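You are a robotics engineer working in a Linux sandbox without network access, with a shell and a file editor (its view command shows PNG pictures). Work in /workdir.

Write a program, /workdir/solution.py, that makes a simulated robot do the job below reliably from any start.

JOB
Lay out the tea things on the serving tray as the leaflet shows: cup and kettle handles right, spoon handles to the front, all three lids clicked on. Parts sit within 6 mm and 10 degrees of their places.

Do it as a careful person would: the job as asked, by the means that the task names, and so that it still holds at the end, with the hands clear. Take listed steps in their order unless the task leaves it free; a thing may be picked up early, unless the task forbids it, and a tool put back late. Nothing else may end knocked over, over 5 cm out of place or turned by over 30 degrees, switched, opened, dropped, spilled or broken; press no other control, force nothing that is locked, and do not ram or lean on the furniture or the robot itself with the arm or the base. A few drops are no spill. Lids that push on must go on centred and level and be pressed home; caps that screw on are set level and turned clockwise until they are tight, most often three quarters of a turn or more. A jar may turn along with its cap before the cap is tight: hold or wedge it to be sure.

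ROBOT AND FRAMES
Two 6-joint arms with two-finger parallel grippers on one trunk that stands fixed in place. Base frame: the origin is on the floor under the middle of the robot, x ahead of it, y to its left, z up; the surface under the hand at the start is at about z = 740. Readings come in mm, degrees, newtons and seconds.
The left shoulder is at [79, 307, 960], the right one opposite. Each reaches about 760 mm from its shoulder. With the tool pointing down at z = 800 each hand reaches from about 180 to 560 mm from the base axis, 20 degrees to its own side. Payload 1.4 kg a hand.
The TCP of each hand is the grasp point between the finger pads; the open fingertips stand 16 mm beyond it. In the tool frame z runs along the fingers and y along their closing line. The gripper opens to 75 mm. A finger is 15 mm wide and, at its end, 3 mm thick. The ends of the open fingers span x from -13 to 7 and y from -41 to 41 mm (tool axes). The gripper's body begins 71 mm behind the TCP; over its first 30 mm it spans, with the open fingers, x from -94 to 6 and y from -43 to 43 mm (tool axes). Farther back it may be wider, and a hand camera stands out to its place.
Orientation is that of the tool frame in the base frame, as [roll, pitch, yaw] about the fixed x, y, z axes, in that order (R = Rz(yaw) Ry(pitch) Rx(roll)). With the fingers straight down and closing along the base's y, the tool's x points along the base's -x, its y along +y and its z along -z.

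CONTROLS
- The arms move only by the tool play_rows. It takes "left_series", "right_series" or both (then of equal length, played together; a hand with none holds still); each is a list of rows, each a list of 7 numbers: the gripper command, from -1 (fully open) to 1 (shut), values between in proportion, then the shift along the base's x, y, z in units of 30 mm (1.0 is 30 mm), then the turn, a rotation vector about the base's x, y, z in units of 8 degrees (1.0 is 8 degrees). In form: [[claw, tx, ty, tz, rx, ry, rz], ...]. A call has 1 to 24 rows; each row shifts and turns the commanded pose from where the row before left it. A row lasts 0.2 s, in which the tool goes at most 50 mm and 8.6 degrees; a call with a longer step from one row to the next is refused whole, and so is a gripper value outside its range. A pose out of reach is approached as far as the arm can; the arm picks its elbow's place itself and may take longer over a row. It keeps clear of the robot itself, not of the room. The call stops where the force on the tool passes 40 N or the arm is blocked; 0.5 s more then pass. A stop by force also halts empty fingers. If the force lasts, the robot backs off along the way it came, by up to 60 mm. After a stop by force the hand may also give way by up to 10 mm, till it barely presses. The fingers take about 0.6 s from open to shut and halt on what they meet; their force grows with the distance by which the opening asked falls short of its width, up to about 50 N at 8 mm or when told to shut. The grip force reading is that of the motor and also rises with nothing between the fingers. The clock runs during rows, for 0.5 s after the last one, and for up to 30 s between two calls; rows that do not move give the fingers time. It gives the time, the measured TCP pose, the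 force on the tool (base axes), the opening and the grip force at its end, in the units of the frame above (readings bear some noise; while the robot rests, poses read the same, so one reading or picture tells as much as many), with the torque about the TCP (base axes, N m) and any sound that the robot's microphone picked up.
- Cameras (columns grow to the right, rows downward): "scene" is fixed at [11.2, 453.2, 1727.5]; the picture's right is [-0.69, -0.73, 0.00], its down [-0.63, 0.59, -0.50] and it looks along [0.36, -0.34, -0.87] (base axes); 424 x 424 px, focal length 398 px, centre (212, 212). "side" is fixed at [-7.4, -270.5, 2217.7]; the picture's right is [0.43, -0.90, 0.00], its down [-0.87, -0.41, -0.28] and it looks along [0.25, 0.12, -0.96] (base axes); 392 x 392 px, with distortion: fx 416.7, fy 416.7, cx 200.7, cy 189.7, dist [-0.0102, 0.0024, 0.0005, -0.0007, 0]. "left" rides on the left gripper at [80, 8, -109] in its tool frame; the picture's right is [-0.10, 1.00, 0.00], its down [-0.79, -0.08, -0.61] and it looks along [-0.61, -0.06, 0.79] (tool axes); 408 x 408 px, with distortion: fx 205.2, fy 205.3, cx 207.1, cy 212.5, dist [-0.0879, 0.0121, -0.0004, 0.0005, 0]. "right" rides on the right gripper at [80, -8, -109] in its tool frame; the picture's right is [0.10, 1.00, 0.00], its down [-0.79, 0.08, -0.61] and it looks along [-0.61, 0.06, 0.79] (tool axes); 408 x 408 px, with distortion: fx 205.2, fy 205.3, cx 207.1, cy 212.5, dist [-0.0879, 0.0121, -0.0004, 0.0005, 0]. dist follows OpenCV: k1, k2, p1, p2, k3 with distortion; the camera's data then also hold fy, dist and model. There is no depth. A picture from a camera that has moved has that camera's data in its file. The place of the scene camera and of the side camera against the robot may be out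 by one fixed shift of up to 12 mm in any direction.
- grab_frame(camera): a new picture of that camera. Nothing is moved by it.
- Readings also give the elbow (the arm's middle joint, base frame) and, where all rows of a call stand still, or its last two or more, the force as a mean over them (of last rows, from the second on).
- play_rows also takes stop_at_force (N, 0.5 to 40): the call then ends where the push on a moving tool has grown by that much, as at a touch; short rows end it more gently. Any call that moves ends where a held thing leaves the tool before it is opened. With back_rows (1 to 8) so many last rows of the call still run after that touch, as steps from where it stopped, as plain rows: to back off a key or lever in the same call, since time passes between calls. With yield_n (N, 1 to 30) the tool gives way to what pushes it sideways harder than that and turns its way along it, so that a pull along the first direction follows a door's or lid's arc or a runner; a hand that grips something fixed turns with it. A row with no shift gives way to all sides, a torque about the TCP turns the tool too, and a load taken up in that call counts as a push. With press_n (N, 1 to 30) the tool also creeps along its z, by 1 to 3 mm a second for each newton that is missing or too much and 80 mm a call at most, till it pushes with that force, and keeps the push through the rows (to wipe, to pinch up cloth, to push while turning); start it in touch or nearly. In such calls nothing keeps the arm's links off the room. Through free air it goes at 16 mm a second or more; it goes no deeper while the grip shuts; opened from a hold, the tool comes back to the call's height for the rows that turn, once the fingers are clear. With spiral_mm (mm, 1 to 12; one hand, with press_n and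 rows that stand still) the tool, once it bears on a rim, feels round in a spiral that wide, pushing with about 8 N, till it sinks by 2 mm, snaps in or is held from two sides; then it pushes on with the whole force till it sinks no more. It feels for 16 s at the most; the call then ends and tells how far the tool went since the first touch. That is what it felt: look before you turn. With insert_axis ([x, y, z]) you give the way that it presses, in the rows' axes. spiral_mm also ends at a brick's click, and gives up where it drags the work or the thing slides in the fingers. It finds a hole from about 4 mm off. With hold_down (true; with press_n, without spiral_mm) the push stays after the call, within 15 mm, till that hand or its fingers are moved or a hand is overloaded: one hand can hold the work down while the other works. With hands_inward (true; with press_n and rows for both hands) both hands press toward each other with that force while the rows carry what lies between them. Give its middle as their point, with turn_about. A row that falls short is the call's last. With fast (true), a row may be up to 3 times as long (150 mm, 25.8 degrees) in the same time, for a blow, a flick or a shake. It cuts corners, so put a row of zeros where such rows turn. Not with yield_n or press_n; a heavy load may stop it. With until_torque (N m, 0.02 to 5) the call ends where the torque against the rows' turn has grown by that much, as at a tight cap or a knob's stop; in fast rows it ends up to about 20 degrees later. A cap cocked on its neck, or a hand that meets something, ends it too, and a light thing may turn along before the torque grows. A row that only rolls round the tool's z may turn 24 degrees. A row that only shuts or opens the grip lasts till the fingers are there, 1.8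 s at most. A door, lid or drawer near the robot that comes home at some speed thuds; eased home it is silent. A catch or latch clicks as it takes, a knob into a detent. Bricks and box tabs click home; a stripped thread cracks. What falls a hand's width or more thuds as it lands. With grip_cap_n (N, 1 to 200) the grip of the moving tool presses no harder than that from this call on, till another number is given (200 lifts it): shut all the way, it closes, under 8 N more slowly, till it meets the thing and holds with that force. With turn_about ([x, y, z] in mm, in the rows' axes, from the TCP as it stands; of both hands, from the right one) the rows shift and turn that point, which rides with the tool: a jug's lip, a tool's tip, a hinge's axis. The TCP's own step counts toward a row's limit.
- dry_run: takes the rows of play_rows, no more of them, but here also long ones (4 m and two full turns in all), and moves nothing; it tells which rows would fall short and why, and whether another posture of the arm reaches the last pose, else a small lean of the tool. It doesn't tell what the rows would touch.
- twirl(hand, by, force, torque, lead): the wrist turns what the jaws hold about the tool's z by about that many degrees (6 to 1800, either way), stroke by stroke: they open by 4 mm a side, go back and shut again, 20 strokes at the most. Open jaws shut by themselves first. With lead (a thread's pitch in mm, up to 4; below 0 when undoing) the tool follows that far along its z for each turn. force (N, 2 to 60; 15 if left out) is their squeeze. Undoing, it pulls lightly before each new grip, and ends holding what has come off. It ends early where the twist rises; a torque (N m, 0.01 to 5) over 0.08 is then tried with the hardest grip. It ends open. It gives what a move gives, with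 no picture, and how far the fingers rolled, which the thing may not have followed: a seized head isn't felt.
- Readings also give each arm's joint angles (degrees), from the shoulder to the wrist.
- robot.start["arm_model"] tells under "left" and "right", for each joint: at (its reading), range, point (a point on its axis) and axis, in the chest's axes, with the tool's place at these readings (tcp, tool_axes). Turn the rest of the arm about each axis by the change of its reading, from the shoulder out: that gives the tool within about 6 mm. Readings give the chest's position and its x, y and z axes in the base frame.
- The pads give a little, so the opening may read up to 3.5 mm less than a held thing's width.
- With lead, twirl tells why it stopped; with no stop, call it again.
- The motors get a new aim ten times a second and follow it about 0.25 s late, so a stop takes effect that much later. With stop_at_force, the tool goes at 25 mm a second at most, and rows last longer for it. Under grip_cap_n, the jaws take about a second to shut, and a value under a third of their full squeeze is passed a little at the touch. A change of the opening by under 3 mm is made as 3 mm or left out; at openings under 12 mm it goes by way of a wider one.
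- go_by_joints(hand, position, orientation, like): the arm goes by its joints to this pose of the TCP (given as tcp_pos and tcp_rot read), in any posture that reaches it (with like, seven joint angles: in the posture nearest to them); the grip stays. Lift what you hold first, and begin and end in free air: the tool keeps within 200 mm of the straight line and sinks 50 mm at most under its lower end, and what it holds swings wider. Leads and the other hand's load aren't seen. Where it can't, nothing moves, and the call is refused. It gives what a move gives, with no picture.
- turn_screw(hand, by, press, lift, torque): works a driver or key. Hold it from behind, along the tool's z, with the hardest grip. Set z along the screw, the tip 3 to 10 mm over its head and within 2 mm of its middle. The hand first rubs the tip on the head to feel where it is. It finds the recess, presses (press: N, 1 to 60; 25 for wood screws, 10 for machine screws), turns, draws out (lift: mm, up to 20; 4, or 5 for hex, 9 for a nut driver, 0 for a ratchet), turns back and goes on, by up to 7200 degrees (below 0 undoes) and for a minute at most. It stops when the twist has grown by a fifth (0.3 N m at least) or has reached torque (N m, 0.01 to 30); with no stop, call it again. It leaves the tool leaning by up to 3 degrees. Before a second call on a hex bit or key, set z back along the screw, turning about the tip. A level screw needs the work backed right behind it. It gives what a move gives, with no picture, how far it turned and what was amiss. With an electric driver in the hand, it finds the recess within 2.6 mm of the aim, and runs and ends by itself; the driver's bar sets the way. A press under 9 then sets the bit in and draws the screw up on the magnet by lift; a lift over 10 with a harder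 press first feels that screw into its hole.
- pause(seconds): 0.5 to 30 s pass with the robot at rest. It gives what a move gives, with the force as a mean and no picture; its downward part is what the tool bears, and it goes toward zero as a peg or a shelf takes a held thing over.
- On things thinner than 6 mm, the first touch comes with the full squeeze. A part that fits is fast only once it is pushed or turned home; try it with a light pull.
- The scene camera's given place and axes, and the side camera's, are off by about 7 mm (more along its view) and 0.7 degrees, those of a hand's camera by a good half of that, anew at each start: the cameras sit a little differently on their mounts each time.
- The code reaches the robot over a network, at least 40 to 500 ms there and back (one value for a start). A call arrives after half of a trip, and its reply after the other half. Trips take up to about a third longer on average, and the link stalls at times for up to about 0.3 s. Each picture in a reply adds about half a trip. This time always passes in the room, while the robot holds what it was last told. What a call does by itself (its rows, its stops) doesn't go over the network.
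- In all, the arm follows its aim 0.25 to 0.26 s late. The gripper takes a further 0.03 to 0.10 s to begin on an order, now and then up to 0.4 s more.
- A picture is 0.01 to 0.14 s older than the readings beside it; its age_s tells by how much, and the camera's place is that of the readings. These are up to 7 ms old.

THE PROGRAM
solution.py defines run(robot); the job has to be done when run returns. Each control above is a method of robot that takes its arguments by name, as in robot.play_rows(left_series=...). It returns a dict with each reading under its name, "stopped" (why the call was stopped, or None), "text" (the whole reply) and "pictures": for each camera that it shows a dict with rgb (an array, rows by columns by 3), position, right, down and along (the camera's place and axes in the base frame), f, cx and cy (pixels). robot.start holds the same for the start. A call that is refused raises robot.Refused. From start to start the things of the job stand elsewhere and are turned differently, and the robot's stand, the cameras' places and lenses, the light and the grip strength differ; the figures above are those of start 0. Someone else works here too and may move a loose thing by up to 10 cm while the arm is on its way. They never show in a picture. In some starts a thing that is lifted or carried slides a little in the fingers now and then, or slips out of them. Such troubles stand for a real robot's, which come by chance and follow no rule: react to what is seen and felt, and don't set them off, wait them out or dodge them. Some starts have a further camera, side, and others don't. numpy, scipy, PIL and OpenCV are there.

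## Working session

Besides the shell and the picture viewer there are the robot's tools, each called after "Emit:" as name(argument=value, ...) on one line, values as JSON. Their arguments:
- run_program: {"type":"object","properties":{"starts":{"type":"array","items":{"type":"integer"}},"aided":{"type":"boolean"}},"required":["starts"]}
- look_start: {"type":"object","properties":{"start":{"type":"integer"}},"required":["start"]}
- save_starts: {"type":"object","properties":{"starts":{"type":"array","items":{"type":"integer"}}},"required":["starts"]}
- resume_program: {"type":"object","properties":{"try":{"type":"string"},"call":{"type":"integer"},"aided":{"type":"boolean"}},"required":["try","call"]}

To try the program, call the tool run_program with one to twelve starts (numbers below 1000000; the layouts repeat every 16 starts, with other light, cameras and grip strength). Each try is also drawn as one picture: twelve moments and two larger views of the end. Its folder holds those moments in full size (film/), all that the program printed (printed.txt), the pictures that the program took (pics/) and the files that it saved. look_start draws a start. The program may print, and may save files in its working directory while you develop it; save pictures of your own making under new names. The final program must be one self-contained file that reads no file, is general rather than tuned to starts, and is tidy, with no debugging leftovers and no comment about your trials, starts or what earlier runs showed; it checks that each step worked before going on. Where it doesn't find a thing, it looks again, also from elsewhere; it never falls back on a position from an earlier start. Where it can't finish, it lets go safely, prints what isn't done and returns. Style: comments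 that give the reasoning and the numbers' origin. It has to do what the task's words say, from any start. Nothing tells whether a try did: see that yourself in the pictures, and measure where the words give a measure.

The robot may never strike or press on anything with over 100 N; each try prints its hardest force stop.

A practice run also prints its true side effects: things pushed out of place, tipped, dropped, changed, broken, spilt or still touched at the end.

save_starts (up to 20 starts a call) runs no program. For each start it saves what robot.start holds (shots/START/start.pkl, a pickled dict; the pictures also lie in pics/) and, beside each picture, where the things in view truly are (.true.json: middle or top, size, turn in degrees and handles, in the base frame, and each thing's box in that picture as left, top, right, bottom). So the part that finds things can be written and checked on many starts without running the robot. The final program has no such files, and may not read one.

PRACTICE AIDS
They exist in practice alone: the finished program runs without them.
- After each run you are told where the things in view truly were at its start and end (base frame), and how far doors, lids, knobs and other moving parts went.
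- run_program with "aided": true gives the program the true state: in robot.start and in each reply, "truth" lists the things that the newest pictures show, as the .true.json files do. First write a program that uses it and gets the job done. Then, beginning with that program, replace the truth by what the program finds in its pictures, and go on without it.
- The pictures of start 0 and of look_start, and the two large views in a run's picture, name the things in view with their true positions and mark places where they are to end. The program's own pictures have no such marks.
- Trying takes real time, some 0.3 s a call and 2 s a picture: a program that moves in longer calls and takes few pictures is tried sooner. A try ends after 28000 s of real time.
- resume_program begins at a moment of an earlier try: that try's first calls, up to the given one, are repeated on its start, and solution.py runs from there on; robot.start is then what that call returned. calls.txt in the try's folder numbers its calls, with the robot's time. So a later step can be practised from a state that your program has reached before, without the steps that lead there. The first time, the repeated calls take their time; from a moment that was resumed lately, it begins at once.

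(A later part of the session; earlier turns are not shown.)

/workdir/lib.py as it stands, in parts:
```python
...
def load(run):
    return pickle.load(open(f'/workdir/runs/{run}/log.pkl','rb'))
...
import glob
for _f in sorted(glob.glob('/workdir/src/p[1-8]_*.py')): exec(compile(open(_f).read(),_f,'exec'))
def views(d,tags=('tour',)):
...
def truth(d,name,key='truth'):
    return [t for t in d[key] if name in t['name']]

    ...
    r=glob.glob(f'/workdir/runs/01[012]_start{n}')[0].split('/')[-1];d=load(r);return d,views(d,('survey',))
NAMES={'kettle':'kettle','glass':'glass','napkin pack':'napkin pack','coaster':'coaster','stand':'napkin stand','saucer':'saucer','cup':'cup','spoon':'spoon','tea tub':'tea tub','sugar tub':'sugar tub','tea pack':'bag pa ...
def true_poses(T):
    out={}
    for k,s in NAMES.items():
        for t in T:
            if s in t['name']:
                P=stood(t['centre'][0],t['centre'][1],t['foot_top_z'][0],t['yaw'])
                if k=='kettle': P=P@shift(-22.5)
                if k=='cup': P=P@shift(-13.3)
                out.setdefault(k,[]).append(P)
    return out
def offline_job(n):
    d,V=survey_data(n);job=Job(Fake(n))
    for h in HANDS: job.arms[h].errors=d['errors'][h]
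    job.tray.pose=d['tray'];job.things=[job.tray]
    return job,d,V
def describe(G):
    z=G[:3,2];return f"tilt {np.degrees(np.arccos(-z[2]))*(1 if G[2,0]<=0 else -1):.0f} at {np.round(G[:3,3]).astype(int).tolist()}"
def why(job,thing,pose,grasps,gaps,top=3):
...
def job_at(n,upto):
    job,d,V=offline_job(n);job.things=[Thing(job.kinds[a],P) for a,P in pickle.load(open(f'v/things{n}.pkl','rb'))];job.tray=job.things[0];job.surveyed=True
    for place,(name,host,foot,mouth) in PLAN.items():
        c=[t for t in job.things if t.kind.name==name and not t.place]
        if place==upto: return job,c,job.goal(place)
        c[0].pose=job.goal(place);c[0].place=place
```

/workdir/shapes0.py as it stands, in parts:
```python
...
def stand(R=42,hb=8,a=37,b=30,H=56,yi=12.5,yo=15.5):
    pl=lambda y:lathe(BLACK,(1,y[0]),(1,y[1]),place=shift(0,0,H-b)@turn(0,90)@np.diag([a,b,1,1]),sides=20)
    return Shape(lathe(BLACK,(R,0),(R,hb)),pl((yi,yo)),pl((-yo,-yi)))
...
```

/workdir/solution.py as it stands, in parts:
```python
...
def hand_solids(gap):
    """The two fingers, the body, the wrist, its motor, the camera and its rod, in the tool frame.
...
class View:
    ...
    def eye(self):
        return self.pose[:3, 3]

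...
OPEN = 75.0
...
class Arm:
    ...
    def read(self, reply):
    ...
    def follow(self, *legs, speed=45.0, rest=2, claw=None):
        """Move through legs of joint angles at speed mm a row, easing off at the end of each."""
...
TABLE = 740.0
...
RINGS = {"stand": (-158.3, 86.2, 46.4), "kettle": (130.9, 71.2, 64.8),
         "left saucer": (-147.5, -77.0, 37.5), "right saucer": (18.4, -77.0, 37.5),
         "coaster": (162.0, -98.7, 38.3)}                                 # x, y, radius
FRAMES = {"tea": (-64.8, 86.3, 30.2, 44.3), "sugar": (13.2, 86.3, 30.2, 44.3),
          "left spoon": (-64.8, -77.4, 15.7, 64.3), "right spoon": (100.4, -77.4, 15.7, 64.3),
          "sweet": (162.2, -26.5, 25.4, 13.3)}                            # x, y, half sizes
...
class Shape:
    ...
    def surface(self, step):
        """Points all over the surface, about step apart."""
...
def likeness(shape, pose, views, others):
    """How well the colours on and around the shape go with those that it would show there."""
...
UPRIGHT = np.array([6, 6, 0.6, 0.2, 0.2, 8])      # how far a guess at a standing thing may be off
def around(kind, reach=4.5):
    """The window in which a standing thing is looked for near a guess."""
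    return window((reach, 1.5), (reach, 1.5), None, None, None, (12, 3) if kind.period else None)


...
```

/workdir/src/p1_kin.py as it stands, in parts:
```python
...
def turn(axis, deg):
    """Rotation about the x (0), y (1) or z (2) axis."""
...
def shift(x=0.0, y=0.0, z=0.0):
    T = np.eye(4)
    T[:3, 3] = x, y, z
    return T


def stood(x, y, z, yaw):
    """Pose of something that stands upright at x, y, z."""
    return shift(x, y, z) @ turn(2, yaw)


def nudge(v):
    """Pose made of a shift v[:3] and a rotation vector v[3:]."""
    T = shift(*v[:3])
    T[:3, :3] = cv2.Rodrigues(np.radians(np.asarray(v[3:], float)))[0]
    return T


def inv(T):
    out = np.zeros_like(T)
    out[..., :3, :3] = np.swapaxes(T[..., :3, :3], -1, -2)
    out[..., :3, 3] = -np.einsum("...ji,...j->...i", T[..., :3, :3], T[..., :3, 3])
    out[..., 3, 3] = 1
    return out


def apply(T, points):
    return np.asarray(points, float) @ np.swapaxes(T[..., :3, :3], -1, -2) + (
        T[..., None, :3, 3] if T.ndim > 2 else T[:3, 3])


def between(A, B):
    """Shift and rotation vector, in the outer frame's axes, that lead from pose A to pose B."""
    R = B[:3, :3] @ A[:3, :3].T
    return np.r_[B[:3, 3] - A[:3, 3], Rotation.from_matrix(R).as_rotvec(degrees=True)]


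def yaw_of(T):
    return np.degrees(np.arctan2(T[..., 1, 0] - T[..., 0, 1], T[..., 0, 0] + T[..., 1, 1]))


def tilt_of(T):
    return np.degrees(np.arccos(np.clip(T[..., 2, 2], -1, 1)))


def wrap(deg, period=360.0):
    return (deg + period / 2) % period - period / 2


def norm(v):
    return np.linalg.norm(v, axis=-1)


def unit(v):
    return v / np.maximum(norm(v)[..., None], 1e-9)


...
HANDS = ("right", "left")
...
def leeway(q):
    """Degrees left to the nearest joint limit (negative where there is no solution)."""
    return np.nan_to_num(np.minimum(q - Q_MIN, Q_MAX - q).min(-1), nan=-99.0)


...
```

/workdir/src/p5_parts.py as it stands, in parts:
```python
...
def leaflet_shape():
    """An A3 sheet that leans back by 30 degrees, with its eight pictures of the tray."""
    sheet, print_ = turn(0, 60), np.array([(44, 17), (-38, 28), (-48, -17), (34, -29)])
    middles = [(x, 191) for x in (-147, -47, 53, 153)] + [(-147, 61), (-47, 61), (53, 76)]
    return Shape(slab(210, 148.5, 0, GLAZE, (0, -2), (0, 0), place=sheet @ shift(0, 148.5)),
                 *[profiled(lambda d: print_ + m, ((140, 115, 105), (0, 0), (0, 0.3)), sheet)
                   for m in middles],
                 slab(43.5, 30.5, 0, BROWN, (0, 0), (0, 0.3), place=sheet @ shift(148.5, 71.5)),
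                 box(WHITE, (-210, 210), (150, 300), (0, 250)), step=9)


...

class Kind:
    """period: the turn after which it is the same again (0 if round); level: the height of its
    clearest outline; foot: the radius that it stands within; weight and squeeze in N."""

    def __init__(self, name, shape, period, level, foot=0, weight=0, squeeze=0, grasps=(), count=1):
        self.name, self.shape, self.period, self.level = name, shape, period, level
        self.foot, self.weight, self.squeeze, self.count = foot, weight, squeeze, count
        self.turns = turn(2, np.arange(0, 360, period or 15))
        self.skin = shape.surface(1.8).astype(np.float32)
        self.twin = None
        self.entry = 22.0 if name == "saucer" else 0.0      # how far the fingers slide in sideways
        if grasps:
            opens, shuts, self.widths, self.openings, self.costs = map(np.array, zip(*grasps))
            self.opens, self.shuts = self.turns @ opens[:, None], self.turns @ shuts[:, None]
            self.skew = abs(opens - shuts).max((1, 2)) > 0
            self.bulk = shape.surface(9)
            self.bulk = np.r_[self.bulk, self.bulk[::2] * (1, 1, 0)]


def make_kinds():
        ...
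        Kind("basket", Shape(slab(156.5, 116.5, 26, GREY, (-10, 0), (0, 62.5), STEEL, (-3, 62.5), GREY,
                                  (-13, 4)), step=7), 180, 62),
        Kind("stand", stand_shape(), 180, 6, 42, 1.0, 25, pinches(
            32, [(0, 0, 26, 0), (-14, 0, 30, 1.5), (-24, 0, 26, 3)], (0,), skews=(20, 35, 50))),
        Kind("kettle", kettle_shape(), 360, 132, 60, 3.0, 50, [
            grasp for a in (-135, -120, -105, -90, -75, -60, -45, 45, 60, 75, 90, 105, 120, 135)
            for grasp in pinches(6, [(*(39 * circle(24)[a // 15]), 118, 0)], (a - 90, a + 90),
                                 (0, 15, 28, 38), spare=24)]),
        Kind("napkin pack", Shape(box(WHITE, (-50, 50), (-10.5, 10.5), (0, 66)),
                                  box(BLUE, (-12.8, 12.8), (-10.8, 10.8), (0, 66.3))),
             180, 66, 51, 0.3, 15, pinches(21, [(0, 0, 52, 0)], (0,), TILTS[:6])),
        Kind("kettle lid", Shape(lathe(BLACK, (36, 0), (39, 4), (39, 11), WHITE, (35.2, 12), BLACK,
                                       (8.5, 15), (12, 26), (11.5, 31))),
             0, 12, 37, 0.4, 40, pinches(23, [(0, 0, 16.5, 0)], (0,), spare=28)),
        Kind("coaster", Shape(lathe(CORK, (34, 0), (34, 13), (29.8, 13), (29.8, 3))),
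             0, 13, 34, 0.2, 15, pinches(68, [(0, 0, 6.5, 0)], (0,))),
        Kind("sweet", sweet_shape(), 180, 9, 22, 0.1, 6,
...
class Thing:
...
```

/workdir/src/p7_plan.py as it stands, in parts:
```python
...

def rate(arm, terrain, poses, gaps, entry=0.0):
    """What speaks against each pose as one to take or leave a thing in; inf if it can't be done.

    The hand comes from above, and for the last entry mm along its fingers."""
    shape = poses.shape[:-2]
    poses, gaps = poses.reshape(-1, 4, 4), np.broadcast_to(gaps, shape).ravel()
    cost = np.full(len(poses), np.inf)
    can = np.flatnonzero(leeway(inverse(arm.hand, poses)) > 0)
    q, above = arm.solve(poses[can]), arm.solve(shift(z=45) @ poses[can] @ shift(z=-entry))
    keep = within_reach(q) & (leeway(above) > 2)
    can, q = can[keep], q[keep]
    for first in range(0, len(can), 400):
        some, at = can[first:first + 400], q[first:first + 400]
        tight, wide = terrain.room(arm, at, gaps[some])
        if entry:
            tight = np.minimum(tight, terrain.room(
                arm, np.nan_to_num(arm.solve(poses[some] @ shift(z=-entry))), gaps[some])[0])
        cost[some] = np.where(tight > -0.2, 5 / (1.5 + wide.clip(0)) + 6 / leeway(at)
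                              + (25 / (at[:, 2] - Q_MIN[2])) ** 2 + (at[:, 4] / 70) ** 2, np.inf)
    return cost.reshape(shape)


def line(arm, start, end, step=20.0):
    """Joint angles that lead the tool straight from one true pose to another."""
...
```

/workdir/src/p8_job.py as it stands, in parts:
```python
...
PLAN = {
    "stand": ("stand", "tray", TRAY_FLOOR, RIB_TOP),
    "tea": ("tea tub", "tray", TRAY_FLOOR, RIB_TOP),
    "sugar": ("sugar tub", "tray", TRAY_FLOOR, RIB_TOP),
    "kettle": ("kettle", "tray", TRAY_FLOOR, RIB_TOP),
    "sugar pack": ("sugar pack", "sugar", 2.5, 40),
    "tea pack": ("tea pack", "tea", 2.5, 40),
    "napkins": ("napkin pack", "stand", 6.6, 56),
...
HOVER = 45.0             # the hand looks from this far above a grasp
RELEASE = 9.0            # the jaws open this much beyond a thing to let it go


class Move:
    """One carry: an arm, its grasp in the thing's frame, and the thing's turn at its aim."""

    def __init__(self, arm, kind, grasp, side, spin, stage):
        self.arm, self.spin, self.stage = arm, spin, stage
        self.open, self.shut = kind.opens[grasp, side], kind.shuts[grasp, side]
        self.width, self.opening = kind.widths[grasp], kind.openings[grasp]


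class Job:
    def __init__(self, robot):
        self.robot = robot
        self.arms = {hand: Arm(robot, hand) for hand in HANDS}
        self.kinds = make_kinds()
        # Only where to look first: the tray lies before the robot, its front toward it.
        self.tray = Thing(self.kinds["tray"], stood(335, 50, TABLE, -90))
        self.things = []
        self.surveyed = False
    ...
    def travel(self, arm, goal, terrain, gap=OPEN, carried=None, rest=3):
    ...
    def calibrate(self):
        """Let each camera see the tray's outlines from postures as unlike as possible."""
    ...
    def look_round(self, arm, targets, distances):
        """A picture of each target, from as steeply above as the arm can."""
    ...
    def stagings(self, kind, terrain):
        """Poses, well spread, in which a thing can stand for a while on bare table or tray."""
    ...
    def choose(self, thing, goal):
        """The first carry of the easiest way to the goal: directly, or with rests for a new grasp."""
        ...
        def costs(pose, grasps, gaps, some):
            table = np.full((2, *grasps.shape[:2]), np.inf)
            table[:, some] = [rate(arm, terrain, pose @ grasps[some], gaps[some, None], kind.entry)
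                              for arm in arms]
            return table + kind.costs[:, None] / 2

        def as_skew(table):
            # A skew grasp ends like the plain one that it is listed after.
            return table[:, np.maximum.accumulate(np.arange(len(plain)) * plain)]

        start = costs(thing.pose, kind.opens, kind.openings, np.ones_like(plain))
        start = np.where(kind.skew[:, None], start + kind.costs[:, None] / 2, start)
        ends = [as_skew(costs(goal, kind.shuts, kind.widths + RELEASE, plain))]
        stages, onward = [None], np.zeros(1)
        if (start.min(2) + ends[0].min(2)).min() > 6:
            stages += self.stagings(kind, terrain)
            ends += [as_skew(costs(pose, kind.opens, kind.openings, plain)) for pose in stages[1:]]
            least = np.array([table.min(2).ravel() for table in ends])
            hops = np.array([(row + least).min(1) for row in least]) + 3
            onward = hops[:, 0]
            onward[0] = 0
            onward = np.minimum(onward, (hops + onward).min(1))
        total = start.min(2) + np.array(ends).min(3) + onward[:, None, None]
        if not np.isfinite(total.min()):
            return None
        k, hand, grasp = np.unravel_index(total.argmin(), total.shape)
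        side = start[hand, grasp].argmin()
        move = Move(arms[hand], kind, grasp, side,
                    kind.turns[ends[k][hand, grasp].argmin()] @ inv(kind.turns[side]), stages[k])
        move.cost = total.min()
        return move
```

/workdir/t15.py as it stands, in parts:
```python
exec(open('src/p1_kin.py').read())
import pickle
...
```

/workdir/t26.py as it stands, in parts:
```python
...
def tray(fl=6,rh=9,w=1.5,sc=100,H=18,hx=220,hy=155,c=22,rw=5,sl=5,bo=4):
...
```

```bash
cd /workdir && python3 - <<'E'
s=open('src/p8_job.py').read()
a=s.index('class Move:');b=s.index('class Job:')
s=s[:a]+'''class Move:
    """One carry: an arm, its grasp in the thing's frame, and the aims that the thing may be taken
    to, each with what speaks against the rest of the way from there (the first is the goal)."""

    def __init__(self, arm, kind, grasp, side, aims):
        self.arm, self.aims = arm, aims
        self.open, self.shut = kind.opens[grasp, side], kind.shuts[grasp, side]
        self.width, self.opening = kind.widths[grasp], kind.openings[grasp]


'''+s[b:]
a=s.index('        start = costs(thing.pose')
s=s[:a]+'''        start = costs(thing.pose, kind.opens, kind.openings, np.ones_like(plain))
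        start = np.where(kind.skew[:, None], start + kind.costs[:, None] / 2, start)
        aims, onward = [shift(z=kind.drop) @ goal], np.zeros(1)
        ends = [as_skew(costs(aims[0], kind.shuts, kind.loose, plain))]
        if (start.min(2) + ends[0].min(2))[:, plain].min() > 6:
            aims += self.stagings(kind, terrain)
            ends += [as_skew(costs(pose, kind.opens, kind.openings, plain)) for pose in aims[1:]]
            least = np.array([table.min(2).ravel() for table in ends])
            hops = np.array([(row + least).min(1) for row in least]) + 3
            onward = hops[:, 0]
            onward[0] = 0
            onward = np.minimum(onward, (hops + onward).min(1))
        total = start.min(2) + np.array(ends).min(3) + onward[:, None, None]
        if not np.isfinite(total.min()):
            return np.inf, None
        _, hand, grasp = np.unravel_index(total.argmin(), total.shape)
        return total.min(), Move(arms[hand], kind, grasp, start[hand, grasp].argmin(),
                                 list(zip(aims, onward)))

    def destination(self, thing, move):
        """The aim, turned as suits the arm, for the thing as it is now held; and if it is the goal."""
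        kind, terrain = thing.kind, self.terrain(thing)
        poses = np.array([pose for pose, _ in move.aims])[:, None] @ kind.turns
        cost = rate(move.arm, terrain, poses @ move.shut, loosened(move.width), kind.entry, slack=2.0)
        cost += np.array([onward for _, onward in move.aims])[:, None]
        k, spin = np.unravel_index(cost.argmin(), cost.shape)
        return (poses[k, spin], k == 0) if np.isfinite(cost.min()) else (thing.pose, False)

    # -- keeping track

    def others(self, *without):
        return [thing.body for thing in self.things if thing not in without]

    def on_tray(self):
        return [self.tray] + [thing for thing in self.things if thing.place]

    def drift(self, view, near, *without):
        """Where this view has the tray and what is on it, against where they are known to be.

        That is what is left of the arm's errors in this posture, close to the pose near."""
        scene = [thing for thing in self.on_tray() if thing not in without
                 and (thing is self.tray or norm(thing.pose[:2, 3] - near[:2, 3]) < 130)]
        pose, score, count = fit([thing.body for thing in scene], [view], self.others(*scene), DRIFT,
                                 shift(*near[:3, 3]), window((4.5, 1.5), (4.5, 1.5), *[None] * 4))
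        return pose @ inv(self.tray.pose) if score > 0.2 and count > 20 else np.eye(4)

    def spot(self, thing, views, spread=None, reach=6.0):
        """The thing's pose as the views show it, near where it should be; None if it isn't there."""
        kind, others = thing.kind, self.others(thing)
        pose, score, count = fit([thing.body], views, others, UPRIGHT if spread is None else spread,
                                 window=around(kind, reach))
        return pose if score * (1 + likeness(kind.shape, pose, views, others)) / 2 > 0.17 else None

    def look_for(self, thing, last):
        """Find a thing that isn't where it was: near the point last, and then farther off."""
        self.things.remove(thing)
        thing.place, views = None, []
        for radius, count in ((70, 3), (170, 5), (300, 7)):
            for angle in np.arange(count) * 2 * np.pi / count:
                target = last[:2] + radius * np.array([np.cos(angle), np.sin(angle)])
                views += self.look_round(self.arms["left" if target[1] > 60 else "right"], [target],
                                         (280, 340, 400, 460))
            taken = [t for t in self.things if t.kind.name not in ("basket", "tray")]
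            found = find(thing.kind, views, last[:2], (radius + 70,) * 2, self.ground, self.things, taken)
            if found and found[0][0] > 0.2:
                thing.pose = found[0][1].pose
                self.things.append(thing)
                return
        raise Lost(f"the {thing.kind.name} is nowhere to be seen")

    # -- handling

    def reach_for(self, arm, pose, rise, entry=0.0, within=0.8):
        """Go down to the pose, settling rise above it, where nothing is touched yet."""
        before = shift(z=rise) @ pose @ shift(z=-entry)
        arm.follow(line(arm, arm.pose, before), speed=20)
        arm.settle(before, within)
        arm.follow(line(arm, before, pose, 6), speed=7)

    def back_off(self, arm, entry=0.0, rest=3):
        start = arm.pose
        out = shift(z=0.15 * entry) @ start @ shift(z=-entry)
        legs = [line(arm, start, out, 6)] if entry else []
        arm.follow(*legs, line(arm, out, shift(z=HOVER) @ out), speed=14, rest=rest)

    def take(self, thing, move):
        """Gives whether the thing is in the hand."""
        arm, kind = move.arm, thing.kind
        self.travel(arm, shift(z=HOVER) @ thing.pose @ move.open @ shift(z=-kind.entry),
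                    self.terrain(), move.opening)
        pose = self.spot(thing, [arm.look()], STANDING)
        if pose is None:
            self.look_for(thing, thing.middle)
            return False
        thing.pose, thing.place = pose, None
        grasp = pose @ move.open
        tips = apply(grasp, hand_solids(move.opening)[0][0])[:, 2].min()
        self.reach_for(arm, grasp, 4 if kind.entry else pose[2, 3] + kind.shape.high[2] + 3 - tips, kind.entry)
        arm.settle(grasp, 1.3, 3, height=1.0)
        arm.grip(0, 6, grip_cap_n=kind.squeeze)
        if not max(move.width - 5, 1) < arm.gap < move.width * 1.5 + 10:
            arm.grip(move.opening)
            self.back_off(arm, kind.entry)
            return False
        if not kind.entry:
            # The jaws have centred the thing, and have turned it some way into line with them.
            squared = arm.pose @ inv(move.shut)
            turned = wrap(yaw_of(squared) - yaw_of(pose)) if kind.period else 0
            middle = apply(pose, apply(move.shut, (-3, 0, 8)))
            guess = shift(*(apply(arm.pose, (-3, 0, 8)) - middle) * (1, 1, 0)) @ about(
                middle, turn(2, turned / 2)) @ pose
            thing.pose = fit([(kind.shape, guess)], [arm.look()], self.others(thing),
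                             (3, 3, 0.3, 0.2, 0.2, 3 + abs(turned)), shift(*middle), window(
                                 (3, 1.5), (3, 1.5), None, None, None,
                                 (abs(turned) / 2 + 3, 3) if kind.period else None))[0]
            move.shut, move.width = inv(thing.pose) @ arm.pose, max(move.width, arm.gap)
        return True

    def put(self, thing, move, aim):
        """Carry the held thing to the pose aim, and see where it has come to stand."""
        arm, kind = move.arm, thing.kind
        held = hanging(move.shut) if kind.entry else inv(move.shut)
        arm.load = kind.weight
        self.back_off(arm, rest=0)
        planned = lowered(kind, aim, aim @ move.shut, held)
        self.travel(arm, shift(z=move.rise + 22) @ planned, self.terrain(thing), arm.gap,
                    apply(held, kind.bulk))
        view = arm.look()
        thing.pose, score, _ = fit([(kind.shape, view.tcp @ held)], [view], self.others(thing), SLIDE,
                                   view.tcp @ shift(-3, 0, 8),
                                   window((7.5, 1.5), None, (7.5, 1.5), None, (12, 3), None))
        held = inv(view.tcp) @ thing.pose
        drift = self.drift(view, aim, thing)
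        aim = drift @ aim
        planned = aim @ move.shut
        if not kind.entry:
            # Turn the hand so that the thing stands straight, however it has slid.
            lean = between(planned @ held, aim)[3:] * (1, 1, bool(kind.period))
            planned = nudge([0, 0, 0, *lean]) @ planned
        pose = lowered(kind, aim, planned, held)
        self.reach_for(arm, shift(z=-move.press) @ pose, move.rise + move.press + 3)
        arm.load = 0.0
        self.let_go(move, kind, aim)
        view = arm.look()
        thing.pose = aim
        pose = self.spot(thing, [view], SET_DOWN)
        if pose is None:
            self.look_for(thing, thing.middle)
        else:
            thing.pose = pose
            thing.pose = inv(self.drift(view, aim, thing)) @ pose

    def let_go(self, move, kind, aim):
        arm = move.arm
        if kind.entry:
            # The saucer's far side is down already; its near side rides down on the lower finger.
            arm.follow(line(arm, arm.pose, aim @ move.shut, 4), speed=4,
                       claw=1 - 2 * loosened(move.width) / OPEN)
        else:
            arm.grip(loosened(move.width))
        self.back_off(arm, kind.entry)

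    def lay(self, place):
        """Bring a thing to the place, carry by carry, until a picture shows that it sits there."""
        name, host, foot, mouth = PLAN[place]
        for _ in range(8):
            goal = self.goal(place)
            options = [(*self.choose(thing, goal), thing) for thing in self.things
                       if thing.kind.name == name and not thing.place]
            _, move, thing = min(options, key=lambda option: option[0], default=(0, None, None))
            if move is None:
                raise Lost(f"no way to bring the {name}")
            if not self.take(thing, move):
                continue
            aim, final = self.destination(thing, move)
            move.rise = max(mouth - foot - thing.kind.drop, 0) if final else 3
            move.press = 0 if final and thing.kind.drop else 2.5
            self.put(thing, move, aim)
            if final:
                thing.place = place
                return
'''
s=s.replace("""RELEASE = 9.0            # the jaws open this much beyond a thing to let it go
""","""# How far poses may be off, along and about x, y and z: that of a thing that was seen before, of one
# that has just been set down, of one in the jaws (in their axes), and that of the arm itself.
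STANDING = np.array([4, 4, 1.0, 0.3, 0.3, 5])
SET_DOWN = np.array([3, 3, 1.0, 1.5, 1.5, 4])
SLIDE = np.array([2.5, 0.7, 2.5, 1, 4, 1])
DRIFT = np.array([2, 2, 1.0, 0.15, 0.15, 0.3])


class Lost(Exception):
    \"\"\"A step can't be done.\"\"\"


def lowered(kind, aim, planned, held):
    \"\"\"The hand's pose, turned as planned, at which the held thing touches down for the pose aim.

    A leaning thing lands on the low side of its foot, and then falls flat about that point.\"\"\"
    pose = planned @ held
    low = np.r_[-kind.foot * unit(pose[2, :2]) * min(tilt_of(pose) / 8, 1), 0]
    return shift(*aim[:3, 3] + upright(pose)[:3, :3] @ low - apply(pose, low)) @ planned
""")
open('src/p8_job.py','w').write(s)

s=open('src/p1_kin.py').read()
s=s.replace('''def inv(T):''','''def about(point, T):
    """The motion T, but turning about the point."""
    return shift(*point) @ T @ shift(*-np.asarray(point))


def upright(T):
    return stood(*T[:3, 3], yaw_of(T))


def inv(T):''')
open('src/p1_kin.py','w').write(s)

s=open('src/p5_parts.py').read()
s=s.replace('''class Kind:''','''def hanging(grasp):
    """A pinched saucer in the tool frame: it turns until its wall (22 degrees steep) lies flat
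    between the pads, so it hangs with its far side low."""
    out = unit(apply(grasp, (-3, 0, 12)) * (1, 1, 0))
    wall = np.r_[-np.sin(np.radians(22)) * out[:2], np.cos(np.radians(22))]
    pads, point = grasp[:3, 1] * np.sign(grasp[2, 1]), 56 * out + (0, 0, 15)
    held = inv(grasp) @ about(point, nudge([0, 0, 0, *np.degrees(np.arccos(wall @ pads))
                                            * unit(np.cross(wall, pads))]))
    return shift(y=-apply(held, point)[1]) @ held


def loosened(width):
    """The opening that lets a thing go."""
    return np.clip(width + 9, 15, OPEN)


class Kind:''')
s=s.replace('''        self.entry = 22.0 if name == "saucer" else 0.0      # how far the fingers slide in sideways
''','''        self.entry = 22.0 if name == "saucer" else 0.0      # how far the fingers slide in sideways
        # Tubs and spoon frames leave no room for fingers: the last millimetres are a drop.
        self.drop = {"tea pack": 16, "sugar pack": 16, "spoon": 3}.get(name, 0)
''')
s=s.replace('''            self.bulk = shape.surface(9)''','''            self.loose = loosened(self.widths)
            self.bulk = shape.surface(9)''')
open('src/p5_parts.py','w').write(s)
s=open('src/p7_plan.py').read()
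s=s.replace("def rate(arm, terrain, poses, gaps, entry=0.0):","def rate(arm, terrain, poses, gaps, entry=0.0, slack=0.2):")
s=s.replace("np.where(tight > -0.2, 5 / (1.5 + wide.clip(0)) + 6 / leeway(at)","np.where(tight > -slack, 5 / (1.5 + wide.clip(0)) - tight.clip(None, 0) + 6 / leeway(at)")
open('src/p7_plan.py','w').write(s)
E
cat > dev.py <<'E'

# ======================= development wrapper =======================
import pickle,time,base64,traceback,zlib
RESUME=None
PLACES=None
class Spy:
    def __init__(s,robot,n=0): s.r=robot;s.n=n;s.start=robot.start;s.Refused=robot.Refused;s.t=0;s.truth={}
    def __getattr__(s,name):
        f=getattr(s.r,name)
        def g(**k):
            s.n+=1;r=f(**k);s.t=r.get('t',s.t)
            for t in r.get('truth') or []: s.truth.setdefault(t['name'],{});s.last=r['truth']
            snd={a:b for a,b in r.items() if 'sound' in a or 'hear' in a}
            if r.get('stopped') or snd: L(f'   !! {name} stopped={r.get("stopped")} {snd}')
            return r
        return g
_log=open('log.txt','w');SPY=None;VIEWS=[]
def L(*a): print(f'[{SPY.n} {SPY.t:.0f}s]',*a,file=_log,flush=True)
def R(v,d=1): return np.round(np.asarray(v,float),d).tolist()
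def describe(G):
    z=G[:3,2];return f"tilt {np.degrees(np.arccos(-z[2]))*(1 if G[2,0]<=0 else -1):.0f} at {np.round(G[:3,3]).astype(int).tolist()}"
_look=Arm.look
def look(arm):
    v=_look(arm);v.i=len(VIEWS)
    VIEWS.append(dict(tag='run',h=arm.hand,rgb=v.rgb.astype(np.uint8),pose=v.pose,tcp=v.tcp,state=v.state,gap=v.gap,n=SPY.n,truth=getattr(SPY,'last',None),fits=[],pic=dict(f=v.focal[0],fy=v.focal[1],cx=v.centre[0]+.5,cy=v.centre[1]+.5,dist=v.dist)));return v
Arm.look=look
_fit=fit;QUIET=[True]
def fit(bodies,views,others,spread,frame=None,window=None):
    r=_fit(bodies,views,others,spread,frame,window)
    if not QUIET[0]:
        nm=lambda sh:next(k for k,v in JOB.kinds.items() if v.shape is sh)
        F=bodies[0][1] if frame is None else frame
        d=between(np.eye(4),inv(F)@r[0]@inv(bodies[0][1])@F)
        L(f'   fit v{[v.i for v in views]} {nm(bodies[0][0])} d={R(d)} s={r[1]:.2f} n={r[2]:.0f}')
        for v in views: VIEWS[v.i]['fits'].append(dict(bodies=[(nm(a),b) for a,b in bodies],others=[(nm(a),b) for a,b in others],spread=spread,frame=frame,pose=r[0],score=r[1]))
    return r
_find=find
def find(kind,*a):
    q=QUIET[0];QUIET[0]=True;r=_find(kind,*a);QUIET[0]=q
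    if not q: L('   find',kind.name,[(round(s,2),R(t.pose[:2,3],0)) for s,t in r[:3]])
    return r
_settle=Arm.settle
def settle(arm,T,*a,**k):
    n=SPY.n;b=between(arm.pose,T);r=_settle(arm,T,*a,**k);L(f'   settle {R(b[:3])} -> {R(between(arm.pose,T))} in {SPY.n-n}');return r
Arm.settle=settle
_grip=Arm.grip
def grip(arm,o,*a,**k):
    b=arm.pose;_grip(arm,o,*a,**k);L(f'   grip {o:.0f} gap {arm.gap:.1f} F {arm.reply[arm.hand+"_grip_force"]:.0f} moved {R(between(b,arm.pose)[:3])}')
Arm.grip=grip
TN={'kettle':'kettle','glass':'glass','napkin pack':'napkin pack','coaster':'coaster','stand':'napkin stand','saucer':'saucer','cup':'cup','spoon':'spoon','tea tub':'tea tub','sugar tub':'sugar tub','tea pack':'bag pack','sugar pack':'sachet','tray':'tray'}
def truly(job,place):
    T=getattr(SPY,'last',None);name=PLAN[place][0]
    if not T or name not in TN: return ''
    for t in T:
        if 'tray' in t['name']: job._tt=stood(*t['centre'][:2],TABLE,t['yaw'])
    if not hasattr(job,'_tt'): return ''
    p=place
    while PLAN[p][1]!='tray': p=PLAN[p][1]
    G=job._tt@shift(*{**RINGS,**FRAMES}[p][:2]);o=[]
    for t in T:
        if TN[name] in t['name']:
            P=stood(*t['centre'][:2],t['foot_top_z'][0],t['yaw'])@shift({'kettle':-22.5,'cup':-13.3}.get(name,0));D=inv(G)@P
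            o.append((norm(D[:2,3]),f"TRUE {R(D[:2,3])} yaw {wrap(yaw_of(D),job.kinds[name].period or 1):.1f} z {R(np.array(t['foot_top_z'])-TABLE)}"))
    return min(o)[1] if o else ''
class Dev(Job):
    def take(s,thing,move,*a):
        L(f'  take {thing.kind.name} at {R(thing.pose[:3,3],0)} {move.arm.hand} {describe(thing.pose@move.open)} open {move.opening:.0f} skew {abs(move.open-move.shut).max()>0}');return Job.take(s,thing,move,*a)
    def put(s,thing,move,aim,*a):
        L(f'  put {R(aim[:3,3],0)} {describe(aim@move.shut)}');r=Job.put(s,thing,move,aim,*a)
        L(f'   stands {R(between(np.eye(4),inv(aim)@thing.pose))}');return r
    def reach_for(s,arm,pose,*a,**k):
        Job.reach_for(s,arm,pose,*a,**k);L(f'   reached, left {R(between(arm.pose,pose))} F {R(arm.force,0)}')
    def look_for(s,thing,*a):
        L('  LOOK FOR',thing.kind.name);return Job.look_for(s,thing,*a)
    def lay(s,place):
        s.checkpoint(place);L(f'{place.upper()} cpu {time.process_time():.0f}')
        try: return Job.lay(s,place)
        finally: L(f' = {place}',truly(s,place))
    def survey(s):
        QUIET[0]=True;Job.survey(s);QUIET[0]=False;L('survey',len(s.things))
    def checkpoint(s,tag):
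        st=dict(n=SPY.n,things=[(t.kind.name,t.pose,t.place) for t in s.things],out=s.out and s.out.hand,
            arms={h:{k:({a:b for a,b in v.items() if a not in('pictures','text','truth')} if k=='reply' else v) for k,v in vars(a).items() if k!='robot'} for h,a in s.arms.items()})
        CHECK.setdefault(tag,pickle.dumps(st));pickle.dump(CHECK,open('check.pkl','wb'))
CHECK={}
def dev_job(robot):
    global SPY,JOB
    SPY=Spy(robot)
    if RESUME:
        st=pickle.loads(zlib.decompress(base64.b64decode(RESUME)));SPY.n=st['n']
        SPY.start={**st['arms']['left']['reply'],**st['arms']['right']['reply']}
    JOB=job=Dev(SPY)
    for t in robot.start.get('truth') or []:
        if 'tray' in t['name']: job._tt=stood(*t['centre'][:2],TABLE,t['yaw'])
    if RESUME:
        job.things=[]
        for a,P,pl in st['things']: job.things.append(Thing(job.kinds[a],P));job.things[-1].place=pl
        job.tray=job.things[0];job.surveyed=True;job.out=job.arms.get(st['out']);QUIET[0]=False
        for h in HANDS: vars(job.arms[h]).update(st['arms'][h])
    return job
def dev_end(job):
    pickle.dump(dict(log=VIEWS,errors={h:job.arms[h].errors for h in HANDS},tray=job.tray.pose),open('log.pkl','wb'))
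    print('cpu',round(time.process_time()))
def run(robot):
    job=dev_job(robot)
    try:
        if not RESUME: job.calibrate();job.survey()
        for place in PLACES or PLAN:
            if not any(t.place==place for t in job.things):
                try: job.lay(place)
                except (Blocked,Lost) as e:
                    L('FAILED',place,repr(e));print('FAILED',place,repr(e))
                    if isinstance(e,Blocked): break
        job.checkpoint('end')
    except Exception: L(traceback.format_exc());print('crash')
    finally: dev_end(job)
E
cat > mkdev.py <<'E'
"""mkdev.py [run:place] [places=a,b] [extra.py]"""
import sys,glob,pickle,base64,zlib,ast
s=''.join(open(f).read() for f in sorted(glob.glob('/workdir/src/p[1-8]_*.py')));d=open('/workdir/dev.py').read()
for a in sys.argv[1:]:
    if a.startswith('places='): d=d.replace('PLACES=None','PLACES='+repr(a[7:].split(',')))
    elif a.endswith('.py'): d+=open(a).read()
    else:
        r,p=a.split(':');b=pickle.load(open(f'/workdir/runs/{r}/check.pkl','rb'))[p]
        d=d.replace('RESUME=None','RESUME='+repr(base64.b64encode(zlib.compress(b))));print('resume',r,'call',pickle.loads(b)['n'])
ast.parse(s+d);open('/workdir/solution.py','w').write(s+d)
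E
cat > t41.py <<'E'
from lib import *
def plan(n,show):
    job,d,V=offline_job(n);job.things=[Thing(job.kinds[a],P) for a,P in pickle.load(open(f'v/things{n}.pkl','rb'))];job.tray=job.things[0];job.surveyed=True
    t0=time.time();out=[]
    for place,(name,host,foot,mouth) in PLAN.items():
        c=[t for t in job.things if t.kind.name==name and not t.place]
        if not c: out.append(f'{place} MISSING!!');continue
        try: goal=job.goal(place)
        except StopIteration: continue
        cost,m,th=min([(*job.choose(t,goal),t) for t in c],key=lambda o:o[0])
        o=place.replace('left ','L').replace('right ','R').replace('sugar','s').replace('tea','t').replace('kettle','k')
        if m is None: o+=' NONE!!'
        else:
            o+=f' {cost:.0f}'
            for hop in range(4):
                if m is None: o+=' LOST!!';break
                z=m.open[:3,2];o+=f"{m.arm.hand[0]}{np.degrees(np.arccos(-z[2]))*(1 if m.open[2,0]<=0 else -1):.0f}"+('s' if abs(m.open-m.shut).max()>0 else '')
                aim,final=job.destination(th,m)
                if final: break
                th.pose=aim;o+=f'>{np.round(aim[:2,3]).astype(int).tolist()}'.replace(' ','');_,m=job.choose(th,goal)
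        th.pose=goal;th.place=place
        if '!!' in o or any(s in place for s in show): out.append(o)
    print(n,'|'.join(out),f'{time.time()-t0:.0f}s')
for n in sys.argv[2:]: plan(int(n),sys.argv[1].split(','))
E
OMP_NUM_THREADS=1 python3 t41.py "" 14 2; python3 mkdev.py places=stand,tea,sugar,kettle
```

```text
14 stand 2r38|t 1r15|s 1r15|k 2l28|s pack 3r0|t pack 2r28|napkins 1l0|s lid 3r0|t lid 7r38|k lid 2l28|Rsaucer 12l50|Lsaucer 7r47|coaster 2r-20|sweet 2r28|Lspoon 4l-20|Rspoon 10r15>[230,-379]r-20|glass 2l15|Lcup 3r-20|Rcup 2r0 9s
2 stand 6r46|t 4r28|s 2r15|k 2l28|s pack 5r57|t pack 3r38|napkins 1l0|s lid 9r28>[482,-515]r28>[482,-514]r28>[482,-514]r28>[482,-514]|t lid 7r38|k lid 2l28|Rsaucer 5l53|Lsaucer 3r50|coaster 1r0|sweet 4l28|Lspoon 7r28>[326,-327]r0|Rspoon 14r46s>[326,-327]r0|glass 1l0|Lcup 2r28|Rcup 2r0 8s
```

```bash
cd /workdir && OMP_NUM_THREADS=1 python3 - <<'E'
from lib import *
job,c,goal=job_at(2,'sugar lid');th=c[0];k=th.kind
for i in range(2):
    cost,m=job.choose(th,goal);print(cost,m.arm.hand,describe(th.pose@m.open),np.round(m.shut[:3,3]),[(np.round(p[:2,3]).tolist(),round(o,1)) for p,o in sorted(m.aims,key=lambda a:a[1])[:4]])
    ter=job.terrain(th)
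    print(rate(m.arm,ter,goal@k.turns@m.shut,loosened(m.width),slack=2.),rate(m.arm,ter,goal@k.turns@m.shut,loosened(m.width)))
    aim,f=job.destination(th,m);th.pose=aim;print(f,np.round(aim[:2,3]),yaw_of(aim))
print(why(job,th,goal,k.shuts[~k.skew],k.loose[~k.skew],6))
E
```

```text
8.79593221470636 right tilt 28 at [515, -534, 758] [ 0.  6. 19.] [([450.0, 42.0], np.float64(0.0)), ([362.0, 193.0], np.float64(6.6)), ([602.0, 253.0], np.float64(8.7)), ([482.0, -515.0], np.float64(11.8))]
[inf inf] [inf inf]
False [ 482. -515.] 87.32719084704107
8.768973294192175 right tilt 28 at [476, -514, 759] [ 0.  6. 19.] [([450.0, 42.0], np.float64(0.0)), ([362.0, 194.0], np.float64(6.6)), ([602.0, 254.0], np.float64(8.7)), ([482.0, -514.0], np.float64(11.8))]
[inf inf] [inf inf]
False [ 482. -514.] 87.32719084704107
r: reach 32/32/88
    f42 tilt 60 at [417, 43, 793] room 4.0 hand 4.0 pt [6, 0, 0] w [413, 10, 788] q [57, 42, 17, -105, 48, 39]
    f41 tilt 57 at [417, 43, 794] room 4.0 hand 4.0 pt [6, 0, 0] w [412, 10, 789] q [56, 42, 15, -100, 45, 40]
    f40 tilt 52 at [417, 43, 795] room 2.6 hand 2.6 pt [-68, -19, -40] w [425, -10, 873] q [54, 42, 12, -92, 41, 42]
    f43 tilt 63 at [417, 43, 793] room 1.7 hand 1.7 pt [103, 10, -122] w [262, 61, 758] q [57, 43, 19, -109, 50, 37]
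    f25 tilt 15 at [466, 41, 797] room -0.2 hand -0.2 pt [6, -25, -64] w [440, -17, 858] q [40, 67, -49, -33, 10, 40]
    f39 tilt 46 at [418, 43, 796] room -7.6 hand -1.2 pt [-62, -18, -35] w [433, -9, 864] q [53, 42, 7, -83, 36, 44]
  l: reach 36/35/88
    f13 tilt 0 at [457, 42, 796] room 4.4 hand 4.4 pt [-16, 0, 11] w [475, 75, 786] q [-30, 67, -49, -21, 1, -28]
    f41 tilt 57 at [417, 43, 794] room 4.0 hand 4.0 pt [6, 0, 0] w [412, 10, 789] q [-46, 32, 39, -121, -35, -27]
    f42 tilt 60 at [417, 43, 793] room 4.0 hand 4.0 pt [6, 0, 0] w [413, 10, 788] q [-47, 33, 41, -127, -36, -26]
    f40 tilt 52 at [417, 43, 795] room 2.6 hand 2.6 pt [-68, -19, -40] w [425, -10, 873] q [-44, 31, 35, -112, -31, -29]
    f43 tilt 63 at [417, 43, 793] room 1.7 hand 1.7 pt [103, 10, -122] w [262, 61, 758] q [-47, 34, 43, -133, -38, -25]
    f25 tilt 15 at [466, 41, 797] room -0.2 hand -0.2 pt [6, -25, -64] w [440, -17, 858] q [-32, 52, -20, -47, -7, -29]
```

```bash
cd /workdir && OMP_NUM_THREADS=1 python3 - <<'E'
from lib import *
job,c,goal=job_at(2,'sugar lid');th=c[0];k=th.kind
cost,m=job.choose(th,goal);ter=job.terrain(th)
for p,o in sorted(m.aims,key=lambda a:a[1])[:4]:
    print(np.round(p[:3,3]),round(o,1),rate(m.arm,ter,p@k.turns@m.shut,loosened(m.width),slack=2.),rate(m.arm,ter,p@k.turns@m.shut,loosened(m.width)),rate(m.arm,ter,p@k.turns@m.shut,75.))
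E
```

```text
[450.  42. 778.] 0.0 [inf inf] [inf inf] [inf inf]
[362. 193. 746.] 6.6 [inf inf] [inf inf] [       inf 1.12476226]
[602. 253. 740.] 8.7 [inf inf] [inf inf] [inf inf]
[ 482. -515.  740.] 11.8 [       inf 0.46530385] [       inf 0.46530385] [       inf 0.46530385]
```

```bash
cd /workdir && python3 - <<'E'
s=open('src/p8_job.py').read()
s=s.replace('''        cost = rate(move.arm, terrain, poses @ move.shut, loosened(move.width), kind.entry, slack=2.0)
        cost += np.array([onward for _, onward in move.aims])[:, None]
        k, spin = np.unravel_index(cost.argmin(), cost.shape)
''','''        gaps = np.where(np.arange(len(poses)), move.opening, loosened(move.width))
        cost = rate(move.arm, terrain, poses @ move.shut, gaps[:, None], kind.entry, slack=2.0)
        cost += np.array([onward for _, onward in move.aims])[:, None]
        k, spin = np.unravel_index(cost.argmin(), cost.shape)
        move.release = gaps[k] if np.isfinite(cost.min()) else move.opening
''')
s=s.replace("claw=1 - 2 * loosened(move.width) / OPEN)","claw=1 - 2 * move.release / OPEN)").replace("arm.grip(loosened(move.width))","arm.grip(move.release)")
open('src/p8_job.py','w').write(s)
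E
OMP_NUM_THREADS=1 python3 t41.py "sugar lid" 2; python3 mkdev.py places=stand,tea,sugar,kettle
```

```text
2 s lid 9r28>[362,193]l0 9s
```

Emit:
run_program(starts=[14], aided=true)

```text
start 14: the program ran to its end; ended at 347 s after 191 calls; force stops 0; side effects: none; picture: runs/015_start14/film.png
truly, at the start (base frame, mm): serving tray middle [307.0, 32.0, 749.0], turned -88.0 degrees; small guest kettle middle [507.0, 495.0, 810.0], turned -66.0 degrees; small fluted glass middle [329.0, 477.0, 790.0], turned -66.0 degrees; banded napkin pack middle [388.0, 383.0, 777.0], turned 24.0 degrees; rimmed cork coaster middle [337.0, -512.0, 746.0], turned 180.0 degrees; round napkin stand middle [616.0, -438.0, 768.0], turned 153.0 degrees; blue-rimmed saucer middle [202.0, -310.0, 748.0], turned -89.0 degrees; blue-banded cup middle [361.0, -272.0, 771.0], turned -149.0 degrees; black-handled spoon middle [508.0, 4.0, 745.0], turned 8.0 degrees; blue-rimmed saucer middle [214.0, -465.0, 748.0], turned -93.0 degrees; blue-banded cup middle [352.0, -399.0, 771.0], turned -176.0 degrees; black-handled spoon middle [561.0, 11.0, 745.0], turned -2.0 degrees; pink tea tub middle [492.0, -242.0, 760.0], turned -88.0 degrees; tea bag pack middle [618.0, -227.0, 757.0], turned 92.0 degrees; pink sugar tub middle [479.0, -321.0, 760.0], turned -97.0 degrees; sugar sachet pack middle [606.0, -317.0, 757.0], turned -110.0 degrees
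truly, at the end (base frame, mm): serving tray middle [307.0, 32.0, 749.0], turned -88.0 degrees; small guest kettle middle [387.0, -111.0, 813.0], turned -83.0 degrees; small fluted glass middle [329.0, 477.0, 790.0], turned -66.0 degrees; banded napkin pack middle [388.0, 383.0, 777.0], turned 24.0 degrees; rimmed cork coaster middle [337.0, -512.0, 746.0], turned 180.0 degrees; round napkin stand middle [390.0, 194.0, 774.0], turned -86.0 degrees; blue-rimmed saucer middle [202.0, -310.0, 748.0], turned -89.0 degrees; blue-banded cup middle [361.0, -272.0, 771.0], turned -149.0 degrees; black-handled spoon middle [508.0, 4.0, 745.0], turned 8.0 degrees; blue-rimmed saucer middle [214.0, -465.0, 748.0], turned -93.0 degrees; blue-banded cup middle [352.0, -399.0, 771.0], turned -176.0 degrees; black-handled spoon middle [561.0, 11.0, 745.0], turned -2.0 degrees; pink tea tub middle [392.0, 98.0, 766.0], turned -88.0 degrees; tea bag pack middle [618.0, -227.0, 757.0], turned 92.0 degrees; pink sugar tub middle [398.0, 22.0, 766.0], turned -88.0 degrees; sugar sachet pack middle [606.0, -317.0, 757.0], turned -110.0 degrees
cpu 30
```

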